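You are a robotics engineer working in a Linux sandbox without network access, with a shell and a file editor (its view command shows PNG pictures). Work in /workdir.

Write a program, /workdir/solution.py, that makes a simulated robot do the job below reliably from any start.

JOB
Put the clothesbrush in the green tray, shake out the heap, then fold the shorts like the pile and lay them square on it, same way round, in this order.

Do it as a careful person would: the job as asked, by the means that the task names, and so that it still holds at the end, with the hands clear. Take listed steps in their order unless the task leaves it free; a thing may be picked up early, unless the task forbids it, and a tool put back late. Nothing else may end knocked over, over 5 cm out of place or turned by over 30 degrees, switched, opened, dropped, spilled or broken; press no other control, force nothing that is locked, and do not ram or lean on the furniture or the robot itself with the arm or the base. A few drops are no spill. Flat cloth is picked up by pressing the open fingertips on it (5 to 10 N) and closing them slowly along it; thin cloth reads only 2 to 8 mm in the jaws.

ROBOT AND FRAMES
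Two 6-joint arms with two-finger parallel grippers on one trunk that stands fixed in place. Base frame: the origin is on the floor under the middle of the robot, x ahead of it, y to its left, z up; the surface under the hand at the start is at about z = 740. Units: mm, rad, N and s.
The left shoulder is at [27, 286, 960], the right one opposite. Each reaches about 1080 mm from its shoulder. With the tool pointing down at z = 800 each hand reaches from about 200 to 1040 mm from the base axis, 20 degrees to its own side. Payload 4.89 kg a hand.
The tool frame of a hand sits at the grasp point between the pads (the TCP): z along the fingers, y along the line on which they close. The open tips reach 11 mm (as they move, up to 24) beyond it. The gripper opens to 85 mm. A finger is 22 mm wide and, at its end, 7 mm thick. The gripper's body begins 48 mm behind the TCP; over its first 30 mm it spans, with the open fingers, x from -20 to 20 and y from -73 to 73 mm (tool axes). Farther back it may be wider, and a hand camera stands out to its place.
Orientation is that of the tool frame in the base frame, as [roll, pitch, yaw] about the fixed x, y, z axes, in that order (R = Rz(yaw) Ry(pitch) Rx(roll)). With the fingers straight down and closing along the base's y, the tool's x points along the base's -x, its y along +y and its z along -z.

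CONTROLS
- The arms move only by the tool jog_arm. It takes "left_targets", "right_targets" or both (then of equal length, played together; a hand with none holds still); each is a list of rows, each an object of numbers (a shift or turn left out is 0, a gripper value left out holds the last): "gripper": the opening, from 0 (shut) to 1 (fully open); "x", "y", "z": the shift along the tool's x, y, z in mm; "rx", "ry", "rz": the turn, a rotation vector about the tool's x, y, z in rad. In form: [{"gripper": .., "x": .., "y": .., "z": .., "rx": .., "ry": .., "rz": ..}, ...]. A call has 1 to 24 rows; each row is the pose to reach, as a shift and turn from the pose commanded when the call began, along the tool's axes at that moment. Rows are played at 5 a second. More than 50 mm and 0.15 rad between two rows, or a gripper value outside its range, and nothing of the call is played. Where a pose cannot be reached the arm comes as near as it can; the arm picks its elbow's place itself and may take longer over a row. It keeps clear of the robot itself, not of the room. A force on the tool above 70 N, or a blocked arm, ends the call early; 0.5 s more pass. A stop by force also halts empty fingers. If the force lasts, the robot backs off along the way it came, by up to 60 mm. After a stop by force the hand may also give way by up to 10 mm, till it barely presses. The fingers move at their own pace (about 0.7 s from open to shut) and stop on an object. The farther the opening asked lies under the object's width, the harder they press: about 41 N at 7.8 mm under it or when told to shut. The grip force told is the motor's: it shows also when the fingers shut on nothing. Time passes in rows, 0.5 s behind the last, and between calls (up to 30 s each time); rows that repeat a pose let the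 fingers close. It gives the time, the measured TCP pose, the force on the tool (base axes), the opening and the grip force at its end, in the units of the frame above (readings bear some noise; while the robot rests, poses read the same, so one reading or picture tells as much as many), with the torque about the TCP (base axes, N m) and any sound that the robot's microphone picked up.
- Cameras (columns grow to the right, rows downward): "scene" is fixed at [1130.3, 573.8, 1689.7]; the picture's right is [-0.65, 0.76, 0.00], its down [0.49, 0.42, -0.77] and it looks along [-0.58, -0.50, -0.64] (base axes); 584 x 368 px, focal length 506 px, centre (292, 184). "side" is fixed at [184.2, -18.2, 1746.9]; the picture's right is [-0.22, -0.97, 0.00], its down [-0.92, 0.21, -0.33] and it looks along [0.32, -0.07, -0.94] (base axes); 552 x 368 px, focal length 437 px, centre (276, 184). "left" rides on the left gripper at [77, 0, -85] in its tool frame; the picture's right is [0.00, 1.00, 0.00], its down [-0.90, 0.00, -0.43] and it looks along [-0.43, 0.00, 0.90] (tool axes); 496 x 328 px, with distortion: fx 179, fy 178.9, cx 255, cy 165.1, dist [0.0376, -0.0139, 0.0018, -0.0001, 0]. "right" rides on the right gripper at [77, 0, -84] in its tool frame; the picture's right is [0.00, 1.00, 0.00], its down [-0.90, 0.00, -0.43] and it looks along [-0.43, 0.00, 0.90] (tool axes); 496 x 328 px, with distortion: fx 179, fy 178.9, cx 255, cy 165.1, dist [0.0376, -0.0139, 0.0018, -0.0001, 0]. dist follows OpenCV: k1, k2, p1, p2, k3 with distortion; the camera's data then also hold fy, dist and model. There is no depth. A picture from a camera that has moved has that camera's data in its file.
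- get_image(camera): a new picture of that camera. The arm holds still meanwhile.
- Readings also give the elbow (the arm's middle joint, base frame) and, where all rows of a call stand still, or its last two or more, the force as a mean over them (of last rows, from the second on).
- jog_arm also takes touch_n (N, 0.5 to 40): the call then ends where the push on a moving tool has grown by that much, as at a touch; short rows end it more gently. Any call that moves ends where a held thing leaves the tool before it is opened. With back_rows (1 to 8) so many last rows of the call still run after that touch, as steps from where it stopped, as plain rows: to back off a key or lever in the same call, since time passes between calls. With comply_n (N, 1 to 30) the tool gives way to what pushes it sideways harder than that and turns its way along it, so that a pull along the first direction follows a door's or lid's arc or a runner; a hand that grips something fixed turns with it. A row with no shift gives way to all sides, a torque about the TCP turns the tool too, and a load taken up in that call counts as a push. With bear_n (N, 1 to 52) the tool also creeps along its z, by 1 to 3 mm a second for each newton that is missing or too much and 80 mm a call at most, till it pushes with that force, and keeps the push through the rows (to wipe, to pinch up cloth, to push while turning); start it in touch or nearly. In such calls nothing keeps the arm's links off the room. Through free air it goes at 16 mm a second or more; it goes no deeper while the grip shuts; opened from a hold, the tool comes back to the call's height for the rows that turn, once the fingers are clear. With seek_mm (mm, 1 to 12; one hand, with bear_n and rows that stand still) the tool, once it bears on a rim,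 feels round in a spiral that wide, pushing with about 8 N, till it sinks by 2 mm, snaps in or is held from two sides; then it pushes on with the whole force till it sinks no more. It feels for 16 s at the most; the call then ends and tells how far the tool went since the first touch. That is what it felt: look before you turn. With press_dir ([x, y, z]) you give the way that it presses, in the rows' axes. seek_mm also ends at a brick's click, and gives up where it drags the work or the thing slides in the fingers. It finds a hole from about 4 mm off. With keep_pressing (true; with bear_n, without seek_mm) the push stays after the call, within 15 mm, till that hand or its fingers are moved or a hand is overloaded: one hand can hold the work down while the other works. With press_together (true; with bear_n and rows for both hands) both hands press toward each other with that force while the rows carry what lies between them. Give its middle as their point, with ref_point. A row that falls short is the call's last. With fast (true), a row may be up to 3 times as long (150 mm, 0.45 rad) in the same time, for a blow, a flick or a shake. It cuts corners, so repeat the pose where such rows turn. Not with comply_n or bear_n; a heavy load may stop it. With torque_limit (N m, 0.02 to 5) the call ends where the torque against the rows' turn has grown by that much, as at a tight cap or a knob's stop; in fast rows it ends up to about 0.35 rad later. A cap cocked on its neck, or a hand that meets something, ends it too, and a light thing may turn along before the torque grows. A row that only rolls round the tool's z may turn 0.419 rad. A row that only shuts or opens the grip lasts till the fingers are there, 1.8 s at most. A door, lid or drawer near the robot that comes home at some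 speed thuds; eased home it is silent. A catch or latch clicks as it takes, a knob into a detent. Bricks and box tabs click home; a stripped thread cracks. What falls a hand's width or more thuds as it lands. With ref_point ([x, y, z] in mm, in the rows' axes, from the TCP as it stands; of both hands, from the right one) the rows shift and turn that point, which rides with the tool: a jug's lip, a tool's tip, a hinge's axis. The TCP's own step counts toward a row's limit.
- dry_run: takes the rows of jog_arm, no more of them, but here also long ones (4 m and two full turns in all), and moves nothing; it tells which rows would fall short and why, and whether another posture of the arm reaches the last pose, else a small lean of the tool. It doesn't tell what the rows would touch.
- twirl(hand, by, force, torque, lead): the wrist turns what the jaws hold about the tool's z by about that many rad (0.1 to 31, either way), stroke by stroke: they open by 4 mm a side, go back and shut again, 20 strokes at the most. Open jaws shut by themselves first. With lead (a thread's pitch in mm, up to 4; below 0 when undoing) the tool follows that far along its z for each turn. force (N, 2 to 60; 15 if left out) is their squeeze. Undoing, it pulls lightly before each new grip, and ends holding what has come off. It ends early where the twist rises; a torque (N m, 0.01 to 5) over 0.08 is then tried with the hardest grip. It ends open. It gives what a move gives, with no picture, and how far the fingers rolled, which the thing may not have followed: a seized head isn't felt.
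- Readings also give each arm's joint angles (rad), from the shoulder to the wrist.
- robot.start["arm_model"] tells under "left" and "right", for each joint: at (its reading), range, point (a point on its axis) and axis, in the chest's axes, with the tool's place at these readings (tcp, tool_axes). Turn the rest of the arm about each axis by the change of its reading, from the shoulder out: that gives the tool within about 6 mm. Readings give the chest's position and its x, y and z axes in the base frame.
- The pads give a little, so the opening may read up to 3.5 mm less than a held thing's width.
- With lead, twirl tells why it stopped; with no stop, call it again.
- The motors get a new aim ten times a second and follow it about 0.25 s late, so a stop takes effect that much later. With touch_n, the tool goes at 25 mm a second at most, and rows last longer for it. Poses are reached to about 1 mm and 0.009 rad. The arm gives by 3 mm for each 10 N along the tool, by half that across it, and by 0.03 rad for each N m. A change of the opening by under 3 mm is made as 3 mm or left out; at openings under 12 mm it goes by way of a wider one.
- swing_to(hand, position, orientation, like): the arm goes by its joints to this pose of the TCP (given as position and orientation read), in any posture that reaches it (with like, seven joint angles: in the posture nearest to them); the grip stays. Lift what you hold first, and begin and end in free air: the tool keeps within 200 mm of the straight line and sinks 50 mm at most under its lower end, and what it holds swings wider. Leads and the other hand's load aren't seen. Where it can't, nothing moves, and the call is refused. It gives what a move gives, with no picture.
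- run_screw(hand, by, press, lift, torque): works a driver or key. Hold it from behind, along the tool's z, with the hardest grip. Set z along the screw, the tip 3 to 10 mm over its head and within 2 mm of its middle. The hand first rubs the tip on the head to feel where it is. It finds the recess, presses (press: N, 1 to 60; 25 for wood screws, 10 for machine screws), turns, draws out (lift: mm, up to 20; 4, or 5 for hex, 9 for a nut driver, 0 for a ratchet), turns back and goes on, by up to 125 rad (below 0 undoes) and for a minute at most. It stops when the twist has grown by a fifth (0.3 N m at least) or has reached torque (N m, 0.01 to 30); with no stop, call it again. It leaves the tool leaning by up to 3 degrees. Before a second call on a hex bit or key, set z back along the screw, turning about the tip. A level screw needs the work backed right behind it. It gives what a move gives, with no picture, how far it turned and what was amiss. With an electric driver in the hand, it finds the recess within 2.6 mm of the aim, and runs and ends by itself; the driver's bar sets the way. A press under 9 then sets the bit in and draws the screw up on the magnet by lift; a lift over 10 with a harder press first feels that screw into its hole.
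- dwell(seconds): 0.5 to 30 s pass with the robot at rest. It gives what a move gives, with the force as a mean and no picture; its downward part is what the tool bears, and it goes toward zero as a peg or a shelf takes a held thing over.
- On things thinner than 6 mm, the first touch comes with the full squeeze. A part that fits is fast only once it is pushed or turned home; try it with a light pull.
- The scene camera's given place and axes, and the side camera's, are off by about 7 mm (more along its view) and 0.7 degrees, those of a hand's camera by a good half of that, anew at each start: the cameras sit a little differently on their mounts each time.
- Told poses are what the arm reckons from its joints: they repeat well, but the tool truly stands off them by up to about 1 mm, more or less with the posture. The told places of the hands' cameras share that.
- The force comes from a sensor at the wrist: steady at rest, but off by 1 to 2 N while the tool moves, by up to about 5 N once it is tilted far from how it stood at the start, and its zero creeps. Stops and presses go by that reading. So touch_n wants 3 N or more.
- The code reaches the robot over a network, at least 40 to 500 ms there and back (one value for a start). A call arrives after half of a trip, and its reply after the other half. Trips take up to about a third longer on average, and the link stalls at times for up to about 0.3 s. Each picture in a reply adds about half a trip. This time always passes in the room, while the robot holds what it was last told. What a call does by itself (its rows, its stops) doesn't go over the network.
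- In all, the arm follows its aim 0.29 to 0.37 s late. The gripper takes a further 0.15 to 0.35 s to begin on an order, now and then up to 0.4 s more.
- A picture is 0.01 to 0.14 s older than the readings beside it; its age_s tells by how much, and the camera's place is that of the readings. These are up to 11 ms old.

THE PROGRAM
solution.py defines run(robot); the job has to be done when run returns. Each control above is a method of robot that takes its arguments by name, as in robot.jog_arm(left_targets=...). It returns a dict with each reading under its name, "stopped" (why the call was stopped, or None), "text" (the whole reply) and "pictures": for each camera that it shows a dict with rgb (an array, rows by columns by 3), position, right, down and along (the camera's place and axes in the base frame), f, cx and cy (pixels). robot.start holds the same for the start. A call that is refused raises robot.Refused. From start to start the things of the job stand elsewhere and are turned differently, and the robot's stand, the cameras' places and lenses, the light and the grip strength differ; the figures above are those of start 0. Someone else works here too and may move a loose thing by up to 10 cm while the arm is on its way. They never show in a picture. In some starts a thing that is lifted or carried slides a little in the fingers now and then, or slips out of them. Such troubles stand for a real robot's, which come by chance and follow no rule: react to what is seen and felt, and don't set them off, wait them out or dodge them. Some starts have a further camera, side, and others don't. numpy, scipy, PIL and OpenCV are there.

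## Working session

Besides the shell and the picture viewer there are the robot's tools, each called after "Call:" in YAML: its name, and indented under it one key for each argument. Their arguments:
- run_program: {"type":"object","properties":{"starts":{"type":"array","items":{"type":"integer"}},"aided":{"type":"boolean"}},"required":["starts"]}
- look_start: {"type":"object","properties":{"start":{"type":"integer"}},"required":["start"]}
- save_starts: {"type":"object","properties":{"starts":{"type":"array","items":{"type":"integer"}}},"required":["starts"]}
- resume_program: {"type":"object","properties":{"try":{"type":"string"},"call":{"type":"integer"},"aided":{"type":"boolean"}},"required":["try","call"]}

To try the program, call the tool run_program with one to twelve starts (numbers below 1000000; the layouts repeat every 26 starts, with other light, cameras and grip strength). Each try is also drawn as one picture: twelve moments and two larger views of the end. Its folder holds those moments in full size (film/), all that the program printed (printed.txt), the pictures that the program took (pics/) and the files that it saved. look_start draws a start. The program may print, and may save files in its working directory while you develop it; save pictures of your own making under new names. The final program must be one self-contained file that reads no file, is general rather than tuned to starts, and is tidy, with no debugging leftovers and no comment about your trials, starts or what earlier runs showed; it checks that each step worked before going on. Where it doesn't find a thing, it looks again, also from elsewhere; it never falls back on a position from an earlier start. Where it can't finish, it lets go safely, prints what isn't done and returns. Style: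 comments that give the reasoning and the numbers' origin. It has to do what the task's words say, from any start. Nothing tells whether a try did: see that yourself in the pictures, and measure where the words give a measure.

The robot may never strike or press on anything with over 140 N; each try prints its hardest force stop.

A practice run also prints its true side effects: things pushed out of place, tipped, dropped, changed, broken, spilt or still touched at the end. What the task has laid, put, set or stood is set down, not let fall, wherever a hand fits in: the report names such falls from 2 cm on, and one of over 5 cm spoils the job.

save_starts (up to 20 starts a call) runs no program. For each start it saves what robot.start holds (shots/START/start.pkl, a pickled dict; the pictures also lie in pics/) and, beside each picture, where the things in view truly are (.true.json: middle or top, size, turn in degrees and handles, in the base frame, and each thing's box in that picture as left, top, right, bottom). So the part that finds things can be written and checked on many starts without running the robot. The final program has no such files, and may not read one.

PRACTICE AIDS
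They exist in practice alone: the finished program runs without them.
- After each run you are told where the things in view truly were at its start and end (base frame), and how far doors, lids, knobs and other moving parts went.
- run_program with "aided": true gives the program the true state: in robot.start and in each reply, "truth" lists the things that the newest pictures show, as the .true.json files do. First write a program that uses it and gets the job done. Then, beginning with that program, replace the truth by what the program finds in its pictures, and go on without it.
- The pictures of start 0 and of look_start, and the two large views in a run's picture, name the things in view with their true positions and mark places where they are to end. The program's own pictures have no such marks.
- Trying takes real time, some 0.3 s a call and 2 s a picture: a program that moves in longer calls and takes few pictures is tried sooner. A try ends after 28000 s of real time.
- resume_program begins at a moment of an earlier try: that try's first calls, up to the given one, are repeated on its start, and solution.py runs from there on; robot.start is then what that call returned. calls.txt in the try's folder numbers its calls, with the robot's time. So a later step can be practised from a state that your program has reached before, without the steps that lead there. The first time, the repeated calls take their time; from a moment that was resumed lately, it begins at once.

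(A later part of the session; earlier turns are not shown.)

View /workdir/v/b.png

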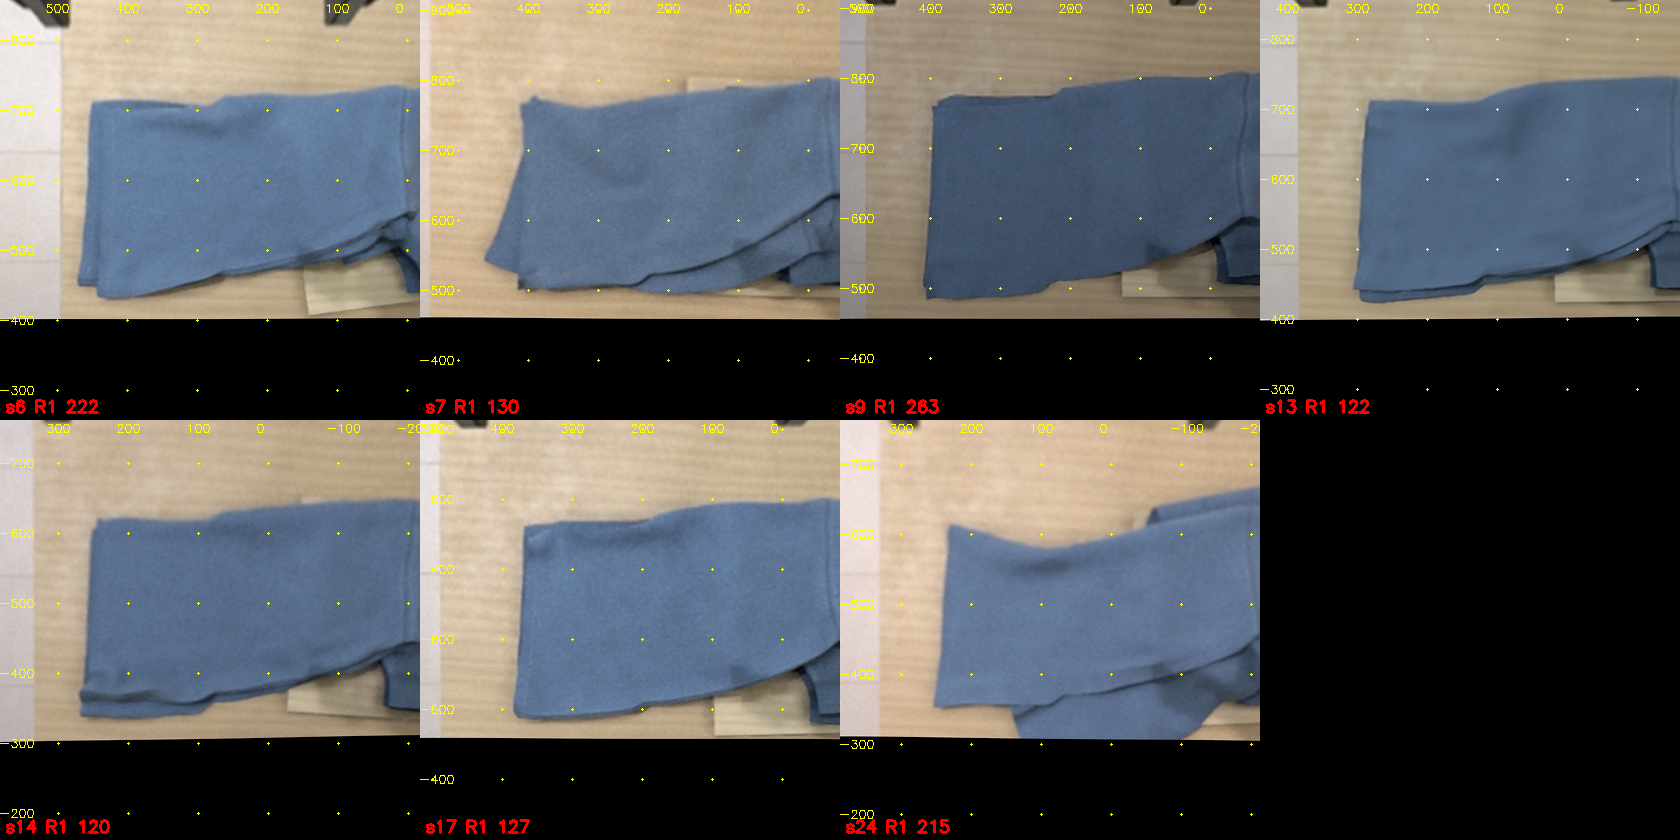

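View /workdir/v/a.png

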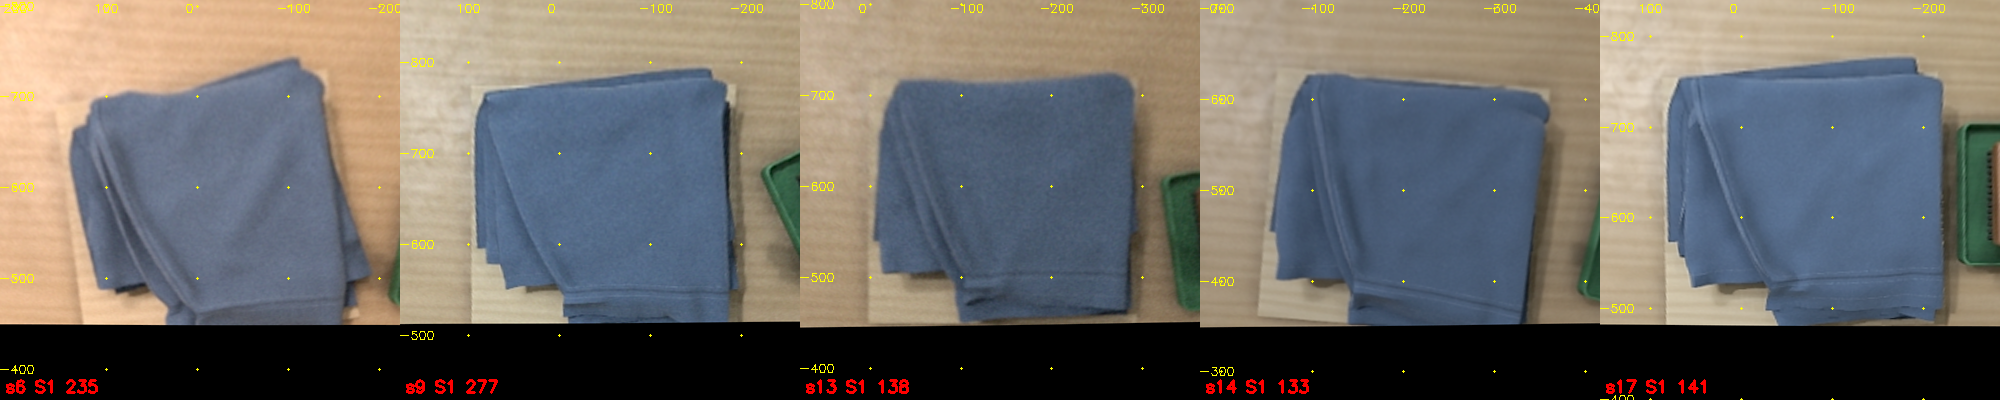

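```bash
cd /workdir/dev; for d in $(ls -d ../runs/026_start* ../runs/013_start1[37] ../runs/013_start7); do echo -n "$(basename $d): "; grep -E '^  tip|^span|^hem hold|^took|^heap|^TROUBLE|^pinched left t=[0-9]* .*85' $d/log.txt | python3 -c "
import sys,re,numpy as np
o=''
for l in sys.stdin:
    x=[float(v) for v in re.findall(r'-?\d+\.?\d*',l)]
    if l.startswith('  tip') and len(x)>7: o+=' [c%d err %d,%d,%d'%(x[4],x[1]-x[5],x[2]-x[6],x[3]-x[7])
    elif l.startswith('took'): o+=' g%.1f'%(x[8] if 'took left' in l else x[15])
    elif l.startswith('span'): o+=' %d]'%x[0]
    elif l.startswith('hem'): o+=' H'
    elif l.startswith('heap'): o+=' |'
print(o)"; done; sed -n '/^span 676/,/^pile again/p' ../runs/026_start1/log.txt | cut -c1-220; grep -n "" ../runs/026_start1/calls.txt | sed -n 56,72p | cut -c1-150
```

```text
013_start13:  | [c1 err -4,-14,7 g2.5 550] [c0 err 10,2,2 g2.9 666] H
013_start17:  | [c1 err -11,-4,2 g0.0 [c1 err -20,-1,6 g0.0 [c1 err -5,3,3 g1.5 551] [c0 err 30,-13,3 g4.4 684] H
013_start7:  | [c0 err 10,3,1 g2.8 339] [c1 err -10,7,6 g6.7 678] H
026_start0:  | [c1 err -9,-10,4 g2.9 522] [c0 err -12,-28,10 g2.4 658] H | [c1 err 6,1,8 g6.7 503] [c0 err 18,-2,9 g1.6 668] H
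026_start1:  | [c1 err 16,8,0 g2.1 545] [c0 err 4,7,5 g0.0 [c0 err -28,15,4 g1.1 676] | [c0 err 13,5,-3 g3.2 550] [c1 err 30,18,5 g4.0 665] H
026_start13:  | [c1 err 10,-1,5 g2.5 541] [c0 err 2,-34,14 g2.9 664] H
026_start14:  | [c0 err 28,19,6 g2.0 560] [c1 err -19,-2,7 g1.6 678] H
026_start17:  | [c1 err -17,4,5 g3.0 549] [c0 err -26,24,6 g2.2 657] H
026_start2:  | [c1 err -11,3,7 g2.4 539] [c0 err 11,-13,11 g27.3 670] H | [c1 err -13,5,6 g2.4 543] [c3 err -23,27,7 g1.6 618] [c1 err 1,1,7 g2.7 636] H
026_start24:  | [c3 err -6,-88,-71 g5.1 457] [c1 err -15,52,-12 g2.4 560] [c0 err -8,1,7 g2.7 654] H | [c1 err -20,-2,3 g2.1 569] [c0 err 34,-47,41 g6.9 659] H
026_start3:  | [c1 err 5,-9,1 g2.9 527] [c0 err 5,-15,19 g1.6 656] H | [c1 err -8,6,-1 g2.3 582] [c0 err 25,-12,3 g2.9 694] H
026_start6:  | [c0 err -8,-6,1 g1.6 554] [c1 err 11,9,1 g2.4 693] H | [c0 err 27,33,10 g0.0 [c0 err 31,18,3 g2.4 601] [c1 err -15,-40,27 g2.9 671] H
026_start7:  | [c0 err 12,-4,0 g2.5 330] [c1 err 21,-14,7 g3.6 666] H | [c3 err -33,-105,-51 g3.9 456] [c1 err 8,-16,9 g4.5 522] [c0 err 15,5,3 g2.5 668] H
026_start8:  | [c0 err 36,8,0 g2.8 512] [c1 err 7,15,5 g5.9 631] H | [c1 err -18,-20,10 g2.5 316] [c0 err -24,40,4 g0.0 [c0 err -6,31,4 g0.0 [c0 err -17,36,6 g0.0 [c0 err -17,34,6 g3.6 657] H
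026_start9:  | [c3 err -78,-64,-77 g6.0 450] [c1 err -4,14,11 g3.6 533] [c3 err -41,111,-69 g4.0 539] [c1 err -13,2,8 g2.4 541] [c0 err 22,-2,6 g3.2 689] H | [c0 err 2,-18,12 g2.4 485] [c1 err -6,5,9 g2.4 697] H
span 676.69
stopped: stopped in row 7 (left hand): the held thing left the tool; the commanded pose is now the measured one
TROUBLE stopped in row 7 (left hand): the held thing left the tool; the commanded pose is now the measured one t=101 wall=546 ('l', [720, 255, 1304], [-0.2, 0.2, -3.8], 0.0) ('r', [720, -255, 1492], [-3.0, 4.3, -2.1], 1.
heap tip [866.0, -174.0, 752.0] [-0.85, 0.52, 0.0]
   TRUE [[818.0, -418.0, 742.0], [750.0, 32.0, 764.0], [916.0, -322.0, 744.0], [742.0, -472.0, 742.0], [845.0, -408.0, 755.0]] open 0.35 top 830.0
pinched left t=128 wall=688 ('l', [827, -151, 769], [-2.5, 0.0, 10.4], 4.8) ('r', [382, -468, 1179], [-0.2, 0.0, 0.1], 85.1)
pile again [491.0, -62.0, 0.0] -1.72 0.83
56:56 85.0 s jog_arm
57:57 86.7 s jog_arm
58:58 88.8 s jog_arm
59:59 88.9 s get_image
60:60 90.2 s jog_arm
61:61 90.3 s get_image
62:62 90.4 s get_image
63:63 92.2 s jog_arm
64:64 92.2 s get_image
65:65 93.6 s jog_arm
66:66 93.6 s get_image
67:67 95.9 s jog_arm
68:68 99.2 s jog_arm
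69:69 101.1 s jog_arm
70:70 102.8 s jog_arm
71:71 104.2 s jog_arm
72:72 106.7 s jog_arm
```

```bash
cd /workdir; ls dev; wc -l dev/p*.py dev/d_*.py
```

```text
base.py
build.sh
d_dev.py
d_dry.py
d_res.py
d_var.py
e1.py
e2.py
e3.py
e4.py
e5.py
e6.py
e7.py
ev.sh
fake.py
fake_eyes.py
hv.py
key.py
kin.py
lg.sh
lr.sh
mv.py
old_p3_G.py
old_p3_W2.py
old_p3_trail.py
ov.py
p0_head.py
p1_arms.py
p2_sight.py
p3_job.py
pick.py
pm.py
pv.py
res.sh
seq.py
sheet.py
sheet2.py
show.py
stats.py
t_room.py
t_survey.py
t_tip.py
tools.py
vis.py
   69 dev/p0_head.py
  197 dev/p1_arms.py
  227 dev/p2_sight.py
  584 dev/p3_job.py
   22 dev/pick.py
   13 dev/pm.py
   22 dev/pv.py
   45 dev/d_dev.py
   18 dev/d_dry.py
   31 dev/d_res.py
    9 dev/d_var.py
 1237 total
```

```bash
cd /workdir/dev; cat p0_head.py p1_arms.py
```

```text
"""Brush into the tray; shake out the shorts, fold them and lay them on the pile.

Lengths are in mm, angles in degrees unless a name says rad, forces in N.
"""
from contextlib import suppress

import cv2
import numpy as np
from scipy import ndimage
from scipy.optimize import minimize
from scipy.spatial.transform import Rotation

HANDS = ("left", "right")
SIDE = {"left": 1, "right": -1}
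UP = np.array([0.0, 0.0, 1.0])
TABLE_Z = 740.0  # from the task


class Trouble(Exception):
    """A step did not work; the caller may clear up and try again."""


class Slipped(Trouble):
    """What a hand carried has left its fingers."""


# ---------------------------------------------------------------- geometry

def unit(v):
    return np.asarray(v, float) / max(np.linalg.norm(v), 1e-9)


def level(p, z=0.0):
    return np.array([p[0], p[1], z], float)


def bearing(v):
    return np.degrees(np.arctan2(v[1], v[0]))


def toward(angle):
    return np.array([np.cos(np.radians(angle)), np.sin(np.radians(angle)), 0.0])


def turn(axis, angle):
    return Rotation.from_rotvec(unit(axis) * np.radians(angle)).as_matrix()


def wrap(angle, period=360.0):
    return (angle + period / 2) % period - period / 2


def other(hand):
    return HANDS[hand == "left"]


class Place:
    """A level frame: u runs away from the robot, v to its left."""

    def __init__(self, origin, angle):
        self.origin, self.angle = level(origin), float(angle)
        self.u, self.v = toward(angle), toward(angle + 90)

    def at(self, u, v, z=0.0):
        return self.origin + np.multiply.outer(u, self.u) + np.multiply.outer(v, self.v) + z * UP

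    def local(self, points):
        return (np.asarray(points)[..., :2] - self.origin[:2]) @ np.array([self.u[:2], self.v[:2]]).T


# -------------------------------------------------------------------- arms

# Link sizes as robot.start["arm_model"] gives them.
BASE = {h: np.array([60.0, 420.0 * SIDE[h], 960.0]) for h in HANDS}
UPPER_ARM, FOREARM, WRIST_ASIDE, WRIST_AHEAD, HAND_LENGTH = 425.0, 392.0, 127.0, 100.0, 242.0
STRETCH = 803.0  # shoulder to wrist with the elbow still 20 degrees from straight
TUCK = 170.0  # with the wrist any nearer to the base's axis, the elbow folds onto its stop
CAMERA = np.array([77.0, 0.0, -85.0])  # in the tool frame, from the task
JAW_WIDTH = 85.0
HAND_DOWN = np.diag([-1.0, 1.0, -1.0])

# Longest shift (mm) and turn (rad) of a row; rows play five a second.
SLOW, STEADY, BRISK, FLICK = (25, 0.10), (45, 0.14), (80, 0.33), (140, 0.42)


def radial(hand, p):
    return np.linalg.norm(level(p) - level(BASE[hand]))


def arm_plane(hand, p):
    """Bearing of the arm's plane when its wrist stands over p."""
    d = level(p) - level(BASE[hand])
    return bearing(d) + SIDE[hand] * np.degrees(np.arcsin(WRIST_ASIDE / max(np.linalg.norm(d), 150)))


def pose_from(hand, p, rot):
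    """A pose is position, lean (a level vector, in degrees) and roll from the arm's plane.

    Roll is nearly the last joint's angle, so straight lines between such poses never wind
    the wrist through its stop.
    """
    z = rot[:, 2]
    lean = unit(level(z))[:2] * np.degrees(np.arccos(np.clip(-z[2], -1, 1)))
    rest = rotation_of(hand, np.r_[p, lean, 0.0]).T @ rot
    return np.r_[p, lean, -bearing(rest[:, 0])]


def rotation_of(hand, pose):
    lean = turn([pose[4], -pose[3], 0], np.hypot(pose[3], pose[4]))
    return lean @ turn(UP, arm_plane(hand, pose) + pose[5]) @ HAND_DOWN


def tool_down(camera_side, tilt=0.0):
    """Fingers down, the camera toward that bearing; tilt leans the hand over to that side."""
    return turn(toward(camera_side + 90), tilt) @ turn(UP, camera_side - 180) @ HAND_DOWN


def posture(hand, p, rot):
    """The arm's joints (elbow up) for a tool pose, its stretch and its last joint's angle."""
    wrist = p - HAND_LENGTH * rot[:, 2]
    ahead = toward(arm_plane(hand, wrist))
    inward = SIDE[hand] * np.cross(ahead, UP)
    link = unit(SIDE[hand] * np.cross(inward, rot[:, 2]))
    knuckle = wrist - WRIST_AHEAD * link
    end = knuckle - WRIST_ASIDE * inward
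    out, up = (end - BASE[hand]) @ ahead, end[2] - BASE[hand][2]
    stretch = np.hypot(out, up)
    cosine = (UPPER_ARM**2 + stretch**2 - FOREARM**2) / (2 * UPPER_ARM * stretch)
    rise = np.arctan2(up, out) + np.arccos(np.clip(cosine, -1, 1))
    elbow = BASE[hand] + UPPER_ARM * (np.cos(rise) * ahead + np.sin(rise) * UP)
    return dict(elbow=elbow, end=end, knuckle=knuckle, wrist=wrist, inward=inward, link=link,
                stretch=stretch, out=out, twist=np.degrees(np.arccos(np.clip(-link @ rot[:, 0], -1, 1))))


def body(hand, p, rot, gap):
    """The arm as rows of balls (x, y, z, radius): links first, the last 21 are the hand."""
    j = posture(hand, p, rot)
    x, y, z = rot.T
    aside = 138 * j["inward"]
    parts = [(BASE[hand] + aside, j["elbow"] + aside, 62, 9), (j["elbow"] + aside, j["elbow"], 60, 3),
             (j["elbow"], j["end"], 48, 10), (j["end"] - 30 * j["inward"], j["knuckle"], 46, 5),
             (j["knuckle"] - 30 * j["link"], j["wrist"], 46, 5),
             (j["wrist"] - 30 * z, p - 100 * z, 44, 6), (p - 95 * z + 40 * x, p + rot @ CAMERA, 28, 3)]
    parts += [(p - 70 * z + s * (30 + gap / 3) * y, p + 8 * z + s * (4 + gap / 2) * y, 13, 6) for s in (-1, 1)]
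    return np.vstack([np.c_[np.linspace(a, b, n), np.full(n, r)] for a, b, r, n in parts])


def room_between(a, b):
    return (np.linalg.norm(a[:, None, :3] - b[None, :, :3], axis=2) - a[:, None, 3] - b[None, :, 3]).min()


def within_reach(hand, pose):
    """The pose itself, or leaned outward or inward just enough for the arm to get there."""
    ahead = unit(level(pose) - level(BASE[hand]))[:2] * (1 if radial(hand, pose) > 550 else -1)
    for more in range(0, 100, 2):
        leaned = pose + np.r_[0, 0, 0, more * ahead, 0]
        j = posture(hand, pose[:3], rotation_of(hand, leaned))
        if j["stretch"] <= STRETCH and j["out"] >= TUCK:
            return leaned
    raise Trouble(f"the {hand} hand cannot reach {pose[:3].round()}")


def reachable(poses):
    try:
        for hand, pose in poses.items():
            within_reach(hand, pose)
    except Trouble:
        return False
    return True


def parked(hand):
    """High over the table's near edge, out of the other hand's way and of its view."""
    return np.r_[380, 470 * SIDE[hand], 1180, 0, 0, 0]


class Arms:
    def __init__(self, robot):
        self.robot, self.now = robot, robot.start

    def position(self, hand):
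        return np.array(self.now[hand + "_position"], float)

    def rotation(self, hand):
        return Rotation.from_euler("xyz", self.now[hand + "_orientation"]).as_matrix()

    def pose(self, hand):
        return pose_from(hand, self.position(hand), self.rotation(hand))

    def shifted(self, hand, by):
        return pose_from(hand, self.position(hand) + by, self.rotation(hand))

    def gap(self, hand):
        return self.now[hand + "_finger_gap"]

    def span(self):
        return np.linalg.norm(self.position("left") - self.position("right"))

    def body(self, hand):
        return body(hand, self.position(hand), self.rotation(hand), self.gap(hand))

    def call(self, **arguments):
        """One jog_arm call. True if it ended at the touch that was asked for."""
        try:
            self.now = self.robot.jog_arm(**arguments)
        except self.robot.Refused as refusal:
            raise Trouble(f"a move was refused: {refusal}")
        stopped = self.now["stopped"]
        if stopped and "left the tool" in stopped:
            raise Slipped(stopped)
        if stopped and not ("touch_n" in arguments and "as much as was asked" in stopped):
            raise Trouble(stopped)
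        return bool(stopped)

    def path(self, ways, paces):
        """Rows for both hands through their waypoints, checked for reach and for room."""
        ways = {h: [self.pose(h)] + [within_reach(h, q) for q in np.atleast_2d(w)] for h, w in ways.items()}
        rows = {h: [] for h in ways}
        for k in range(1, max(map(len, ways.values()))):
            pace = paces[min(k, len(paces)) - 1]
            legs = {h: (w[min(k, len(w)) - 1], w[min(k, len(w) - 1)]) for h, w in ways.items()}
            count = 1
            for h, (a, b) in legs.items():
                turns = Rotation.from_matrix([rotation_of(h, within_reach(h, q)) for q in np.linspace(a, b, 7)])
                count = max(count, np.linalg.norm(b[:3] - a[:3]) / pace[0],
                            6 * (turns[:-1].inv() * turns[1:]).magnitude().max() / pace[1])
            for h, (a, b) in legs.items():
                poses = [within_reach(h, q) for q in np.linspace(a, b, int(np.ceil(count)) + 1)[1:]]
                rows[h] += [(q[:3], rotation_of(h, q)) for q in poses]
        least = min(15, room_between(*map(self.body, HANDS)) - 2)
        for k in range(len(next(iter(rows.values())))):
            bodies = [body(h, *rows[h][k], self.gap(h)) if h in rows else self.body(h) for h in HANDS]
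            if room_between(*bodies) < least:
                raise Trouble(f"the arms would meet near {bodies[0][-1, :3].round()} {bodies[1][-1, :3].round()}")
        return rows

    def move(self, *paces, grip=None, touch=None, **ways):
        """Each named hand goes through its pose or poses. True if it ended at a touch.

        There is a pace for each leg; the last one holds for the rest.
        """
        rows = self.path(ways, paces)
        options = {"touch_n": touch} if touch else {"fast": True} if max(paces)[0] > 50 else {}
        if paces[-1][0] > 50:  # the arm trails its rows: let it arrive before anything is read
            rows = {h: r + r[-1:] for h, r in rows.items()}
        total = len(next(iter(rows.values())))
        for part in np.array_split(np.arange(total), -(-total // 24)):
            targets = {h + "_targets": [self.row(h, *rows[h][k]) for k in part] for h in rows}
            for h, width in (grip or {}).items():
                targets[h + "_targets"][0]["gripper"] = width / JAW_WIDTH
            grip = None
            if self.call(**targets, **options):
                return True
            for h in rows:
                if np.linalg.norm(self.position(h) - rows[h][part[-1]][0]) > 25:
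                    raise Trouble(f"the {h} hand fell short of {rows[h][part[-1]][0].round()}")
        return False

    def row(self, hand, p, rot):
        axes = self.rotation(hand).T
        values = np.r_[axes @ (p - self.position(hand)), Rotation.from_matrix(axes @ rot).as_rotvec()]
        return dict(zip(("x", "y", "z", "rx", "ry", "rz"), map(float, values)))

    def grip(self, hands, width):
        self.call(**{h + "_targets": [{"gripper": width / JAW_WIDTH}] for h in hands})
```

```bash
cd /workdir/dev; cat p2_sight.py
```

```text
# ------------------------------------------------------------------- sight

# Outlines (u, v) about each thing's middle, measured in pictures from above.
PILE = np.array([(-137, -155), (135, -153), (136, 120), (115, 133), (-52, 150), (-55, 62),
                 (-90, 40), (-137, 37)], float)
TOP_LAYER = np.array([(-100, -155), (135, -153), (135, 125), (-100, 40)], float)  # without the waistband
TRAY = np.array([(-85, -50), (85, -50), (85, 50), (-85, 50)], float)
BRUSH = np.array([(-60, -20), (60, -20), (60, 20), (-60, 20)], float)
PILE_Z, TRAY_RIM_Z, BRUSH_TOP_Z = TABLE_Z + 41, TABLE_Z + 22, TABLE_Z + 34
BRUSH_GRIP_Z = BRUSH_TOP_Z - 5  # the pads then cover its wooden back and the tips stay off the table
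# What the open gripper hides of the left half of its own picture, in focal lengths from the centre.
FINGERS = np.array([(-0.31, 0.14), (-0.56, 0.14), (-0.72, 0.40), (-1.15, 0.55), (-1.6, 1.0), (0.05, 1.0),
                    (0.05, 0.68), (-0.48, 0.68), (-0.31, 0.38)])


class View:
    """A picture from a hand camera, as colour maps that can be read at points in the room.

    Colours are logarithms of red/green and blue/green, less those of the table's wood, which
    takes out brightness, shadows and the camera's cast. On that scale the cloth is at
    (-0.40, 0.53), the floor at (-0.10, 0.25), the tray at (-0.79, -0.14) and the brush between
    (0.22, -0.10) and, where it gleams, (0.05, 0.15).
    """

    def __init__(self, picture, arm=None, wood=None):
        self.picture = picture
        self.eye = np.array(picture["position"], float)
        light = np.log(cv2.GaussianBlur(picture["rgb"].astype(np.float32), (0, 0), 0.7) + 4)
        colour = light[..., ::2] - light[..., 1:2]
        self.clear = self.unhidden(arm)
        self.wood = self.wood_colour(colour) if wood is None else wood
        red, blue = np.moveaxis(colour - self.wood, 2, 0)
        wooden = np.clip(1.4 - np.hypot(red, blue) / 0.14, 0, 1)
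        # The floor under the table takes on the wood's colour, but is less than half as bright.
        lit = light[..., 1] - np.percentile(light[..., 1][wooden * self.clear >= (wooden * self.clear).max()], 60)
        self.maps = {"cloth": np.clip(np.minimum((blue - red) / 0.93, blue / 0.4), 0, 1),
                     "tray": np.clip(-(red + 0.75 * blue) / 0.8, 0, 1),
                     "brush": np.clip((red + 0.75 * blue) / 0.13, 0, 1),
                     "wood": wooden * np.clip(1.1 + lit / 0.8, 0, 1)}
        self.maps["light"] = light.mean(2)
        # Seen from the side the cloth is in its own shade: less blue, but far darker than the walls.
        self.maps["hanging"] = self.maps["cloth"] * (light[..., 1] < np.percentile(light[..., 1], 80) - 0.45)

    def pixels(self, points):
        c = self.picture
        d = np.asarray(points, float) - self.eye
        depth = np.maximum(d @ c["along"], 1e-3)
        a, b = d @ c["right"] / depth, d @ c["down"] / depth
        k1, k2, p1, p2, k3 = c.get("dist", (0,) * 5)
        r = np.minimum(a * a + b * b, 3.2)  # the lens model holds only to the picture's corners
        gain = 1 + r * (k1 + r * (k2 + r * k3))
        a, b = a * gain + 2 * p1 * a * b + p2 * (r + 2 * a * a), b * gain + p1 * (r + 2 * b * b) + 2 * p2 * a * b
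        return np.clip(np.stack([a * c["f"] + c["cx"], b * c.get("fy", c["f"]) + c["cy"]], -1), -9e3, 9e3)

    def unhidden(self, arm):
        c = self.picture
        clear = np.zeros(c["rgb"].shape[:2], np.float32)
        clear[2:-2, 2:-2] = 1
        for s in (1, -1):
            cv2.fillPoly(clear, [np.int32(FINGERS * [s, 1] * c["f"] + [c["cx"], c["cy"]])], 0)
        for ball in () if arm is None else arm:
            if (ball[:3] - self.eye) @ c["along"] > 1.5 * ball[3]:
                shell = ball[:3] + 1.5 * ball[3] * np.r_[np.eye(3), -np.eye(3)]
                cv2.fillConvexPoly(clear, cv2.convexHull(np.int32(self.pixels(shell))), 0)
        return clear

    def wood_colour(self, colour):
        """Wood is the warmest colour that fills much of the ground in front of the robot."""
        points = Place([0, 0], 0).at(*np.mgrid[450:1050:10, -450:350:10], TABLE_Z)
        found = self.read(colour, points)[self.read(self.clear, points) > 0.99]
        warmth = found[:, 0] - found[:, 1]
        return np.median(found[abs(warmth - np.percentile(warmth, 70)) < 0.12], axis=0)

    def read(self, image, points):
        at = self.pixels(points).astype(np.float32)
        found = cv2.remap(image, at.reshape(-1, at.shape[-2], 2), None, cv2.INTER_LINEAR)
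        return found.reshape(at.shape[:-1] + image.shape[2:])


def shows(views, kind, points):
    """How much the points look like that kind (0 to 1), and whether any view sees them.

    Views count by how squarely they look down, since slanting ones smear what stands high.
    """
    total = weight = 0
    for view in views:
        d = view.eye - points
        w = (view.read(view.clear, points) > 0.99) * (d[..., 2] / np.linalg.norm(d, axis=-1)) ** 8
        total, weight = total + w * view.read(view.maps[kind], points), weight + w
    return (total / np.maximum(weight, 1e-12)).astype(np.float32), weight > 0


def rim_of(outline, spacing=6.0):
    """Evenly spaced points on an anticlockwise outline, and their outward normals."""
    points, normals = [], []
    for a, b in zip(outline, np.roll(outline, -1, axis=0)):
        count = max(int(np.linalg.norm(b - a) / spacing), 1)
        points += [a + (b - a) * (k + 0.5) / count for k in range(count)]
        normals += [unit([b[1] - a[1], a[0] - b[0]])] * count
    return np.array(points), np.array(normals)


def inside(outline, points, margin=0.0):
    """Which of the points (u, v) lie in the outline, grown by the margin."""
    low = outline.min(0) - abs(margin) - 4
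    image = np.zeros(np.int32(np.ptp(outline, axis=0) + 2 * abs(margin) + 9)[::-1], np.uint8)
    corners = [np.int32(np.round(outline - low))]
    cv2.fillPoly(image, corners, 1)
    if margin:
        cv2.polylines(image, corners, True, int(margin > 0), int(2 * abs(margin)))
    cell = np.clip(np.int32(np.round(points - low)), 0, np.array(image.shape[::-1]) - 1)
    return image[cell[..., 1], cell[..., 0]] > 0


def contrast(views, kind, outline, z, place, band):
    """Mean step of the colour across an outline laid at the place, where both sides are seen."""
    points, normals = rim_of(outline)
    across = points + np.multiply.outer([-1, -0.4, 0.4, 1], band * normals)
    value, seen = shows(views, kind, place.at(across[..., 0], across[..., 1], z))
    return float(((value[:2].mean(0) - value[2:].mean(0)) * seen.all(0)).mean())


def find(views, kind, outline, z, near, radius, angles, allowed=None):
    """Where a flat shape of that colour lies at height z: its place and its contrast (0 to 1)."""
    size = np.linalg.norm(outline, axis=1).max()
    step = max(size / 35, 3.0)
    cells = np.arange(-radius - size, radius + size, step)
    points = Place(near, 0).at(*np.meshgrid(cells, cells, indexing="ij"), z)
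    value, seen = shows(views, kind, points)
    if allowed is not None:
        value *= allowed(points)
    reach = np.arange(-int(size / step) - 5, int(size / step) + 6) * step
    patch = Place([0, 0], 0).at(*np.meshgrid(reach, reach, indexing="ij"))
    best = (-np.inf,)
    for angle in angles:
        local = Place([0, 0], angle).local(patch)
        core = inside(outline, local)
        ring = inside(outline, local, 4 * step) & ~core
        kernel = np.float32(core / core.sum() - ring / ring.sum())
        score = cv2.filter2D(value, -1, kernel, borderType=cv2.BORDER_CONSTANT)
        score[np.linalg.norm(points[..., :2] - near[:2], axis=-1) > radius] = -1
        cell = np.unravel_index(score.argmax(), score.shape)
        if score[cell] > best[0]:
            best = score[cell], np.r_[points[cell][:2], angle]
    # A band two pixels wide on each side spans the blur of an edge.
    band = 2 * min(np.linalg.norm(v.eye - level(best[1], z)) / v.picture["f"] for v in views) + 1
    fit = minimize(lambda q: -contrast(views, kind, outline, z, Place(q, q[2]), band), best[1],
                   method="Nelder-Mead",
                   options=dict(initial_simplex=best[1] + np.r_[np.zeros((1, 3)), np.diag([4, 4, 250 / size])],
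                                xatol=0.3, fatol=1e-3))
    return Place(fit.x, fit.x[2]), float(best[0])


def find_table(views, pile):
    """The table as a place on its near edge in front of the pile, and v of its left edge."""
    def step_in_wood(points, outward):
        across = points + np.multiply.outer([-14, -6, 6, 14], outward)[:, None]
        wood, seen = shows(views, "wood", across)
        bare = seen.all(0) & (shows(views, "cloth", across)[0].max(0) < 0.7)
        return ((wood[:2].mean(0) - wood[2:].mean(0)) * bare).mean()

    along = np.arange(-450.0, 450, 10)
    edges = [Place(pile.at(-back, 0), pile.angle + skew) for back in range(150, 330, 4) for skew in range(-12, 13)]
    table = max(edges, key=lambda e: step_in_wood(e.at(0 * along, along, TABLE_Z), -e.u))
    along = np.arange(0.0, 780, 10)
    left = max(range(250, 900, 4), key=lambda v: step_in_wood(table.at(along, 0 * along + v, TABLE_Z), table.v))
    return table, float(left)


def cloth_patch(views, near, radius, z, allowed):
    """Points, 3 mm apart, of the largest piece of cloth in the allowed part of a square."""
    cells = np.arange(-radius, radius, 3.0)
    points = Place(near, 0).at(*np.meshgrid(cells, cells, indexing="ij"), z)
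    mask = np.uint8((shows(views, "cloth", points)[0] > 0.58) & allowed(points))
    mask = cv2.morphologyEx(mask, cv2.MORPH_CLOSE, np.ones((3, 3), np.uint8))
    mask = cv2.morphologyEx(mask, cv2.MORPH_OPEN, np.ones((3, 3), np.uint8))
    count, labels, stats, _ = cv2.connectedComponentsWithStats(mask)
    if count < 2 or stats[1:, cv2.CC_STAT_AREA].max() < 300:  # less than a palm's worth
        raise Trouble("the shorts are not in view")
    return points[labels == 1 + stats[1:, cv2.CC_STAT_AREA].argmax()]


def outermost(patch, direction):
    """The patch's farthest point that way, and the direction from it into the cloth."""
    far = patch @ direction
    away = np.linalg.norm(patch - patch[far.argmax()], axis=1)
    tip = patch[(far > far.max() - 3) & (away < 20)].mean(0)
    return tip, unit(patch[away < 60].mean(0) - tip)


def lowest_tip(views, place, depths, heights):
    """Carve away what any view shows to be air under a holding hand; the tip of what is left.

    Gives the height of the tip and the middle of the cloth just above it.
    """
    u, v, z = np.meshgrid(depths, np.arange(-200.0, 201, 4), heights, indexing="ij")
    points = place.at(u, v) + z[..., None] * UP
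    solid, witnesses = True, 0
    for view in views:
        seen = view.read(view.clear, points) > 0.99
        solid &= ~seen | (view.read(view.maps["hanging"], points) > 0.45)
        witnesses += seen
    labels, count = ndimage.label(solid & (witnesses >= min(len(views), 2)))
    sizes = np.bincount(labels.ravel())[1:]
    if count == 0 or sizes.max() < 150:
        raise Trouble("nothing is seen to hang from the hand")
    cloth = points[labels == 1 + sizes.argmax()]
    bottom = cloth[:, 2].min()
    tip = cloth[cloth[:, 2].argmin()]
    for _ in range(2):
        tip = cloth[(cloth[:, 2] < bottom + 14) & (np.linalg.norm(cloth - tip, axis=1) < 40)].mean(0)
    return level(tip, bottom)


def judge_stack(view, pile):
    """How far cloth sticks out over the pile's sides (near, right, far, left), and how rough its top is.

    Roughness is the steepest change of brightness over the top layer, 25 mm inside its edges,
    where a wrinkle or the edge of a layer that falls short would throw a shadow.
    """
    u, v = np.mgrid[-260:261:2.0, -260:261:2.0]
    local, points = np.stack([u, v], -1), pile.at(u, v, PILE_Z + 10)
    cloth = ndimage.binary_opening(shows([view], "cloth", points)[0] > 0.58, iterations=2)
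    over = np.r_[PILE.min(0) - local[cloth].min(0), local[cloth].max(0) - PILE.max(0)]
    slope = ndimage.gaussian_gradient_magnitude(view.read(view.maps["light"], points), 1.5) / 2
    return over, 1000 * np.percentile(slope[inside(TOP_LAYER, local, -25)], 99)
```

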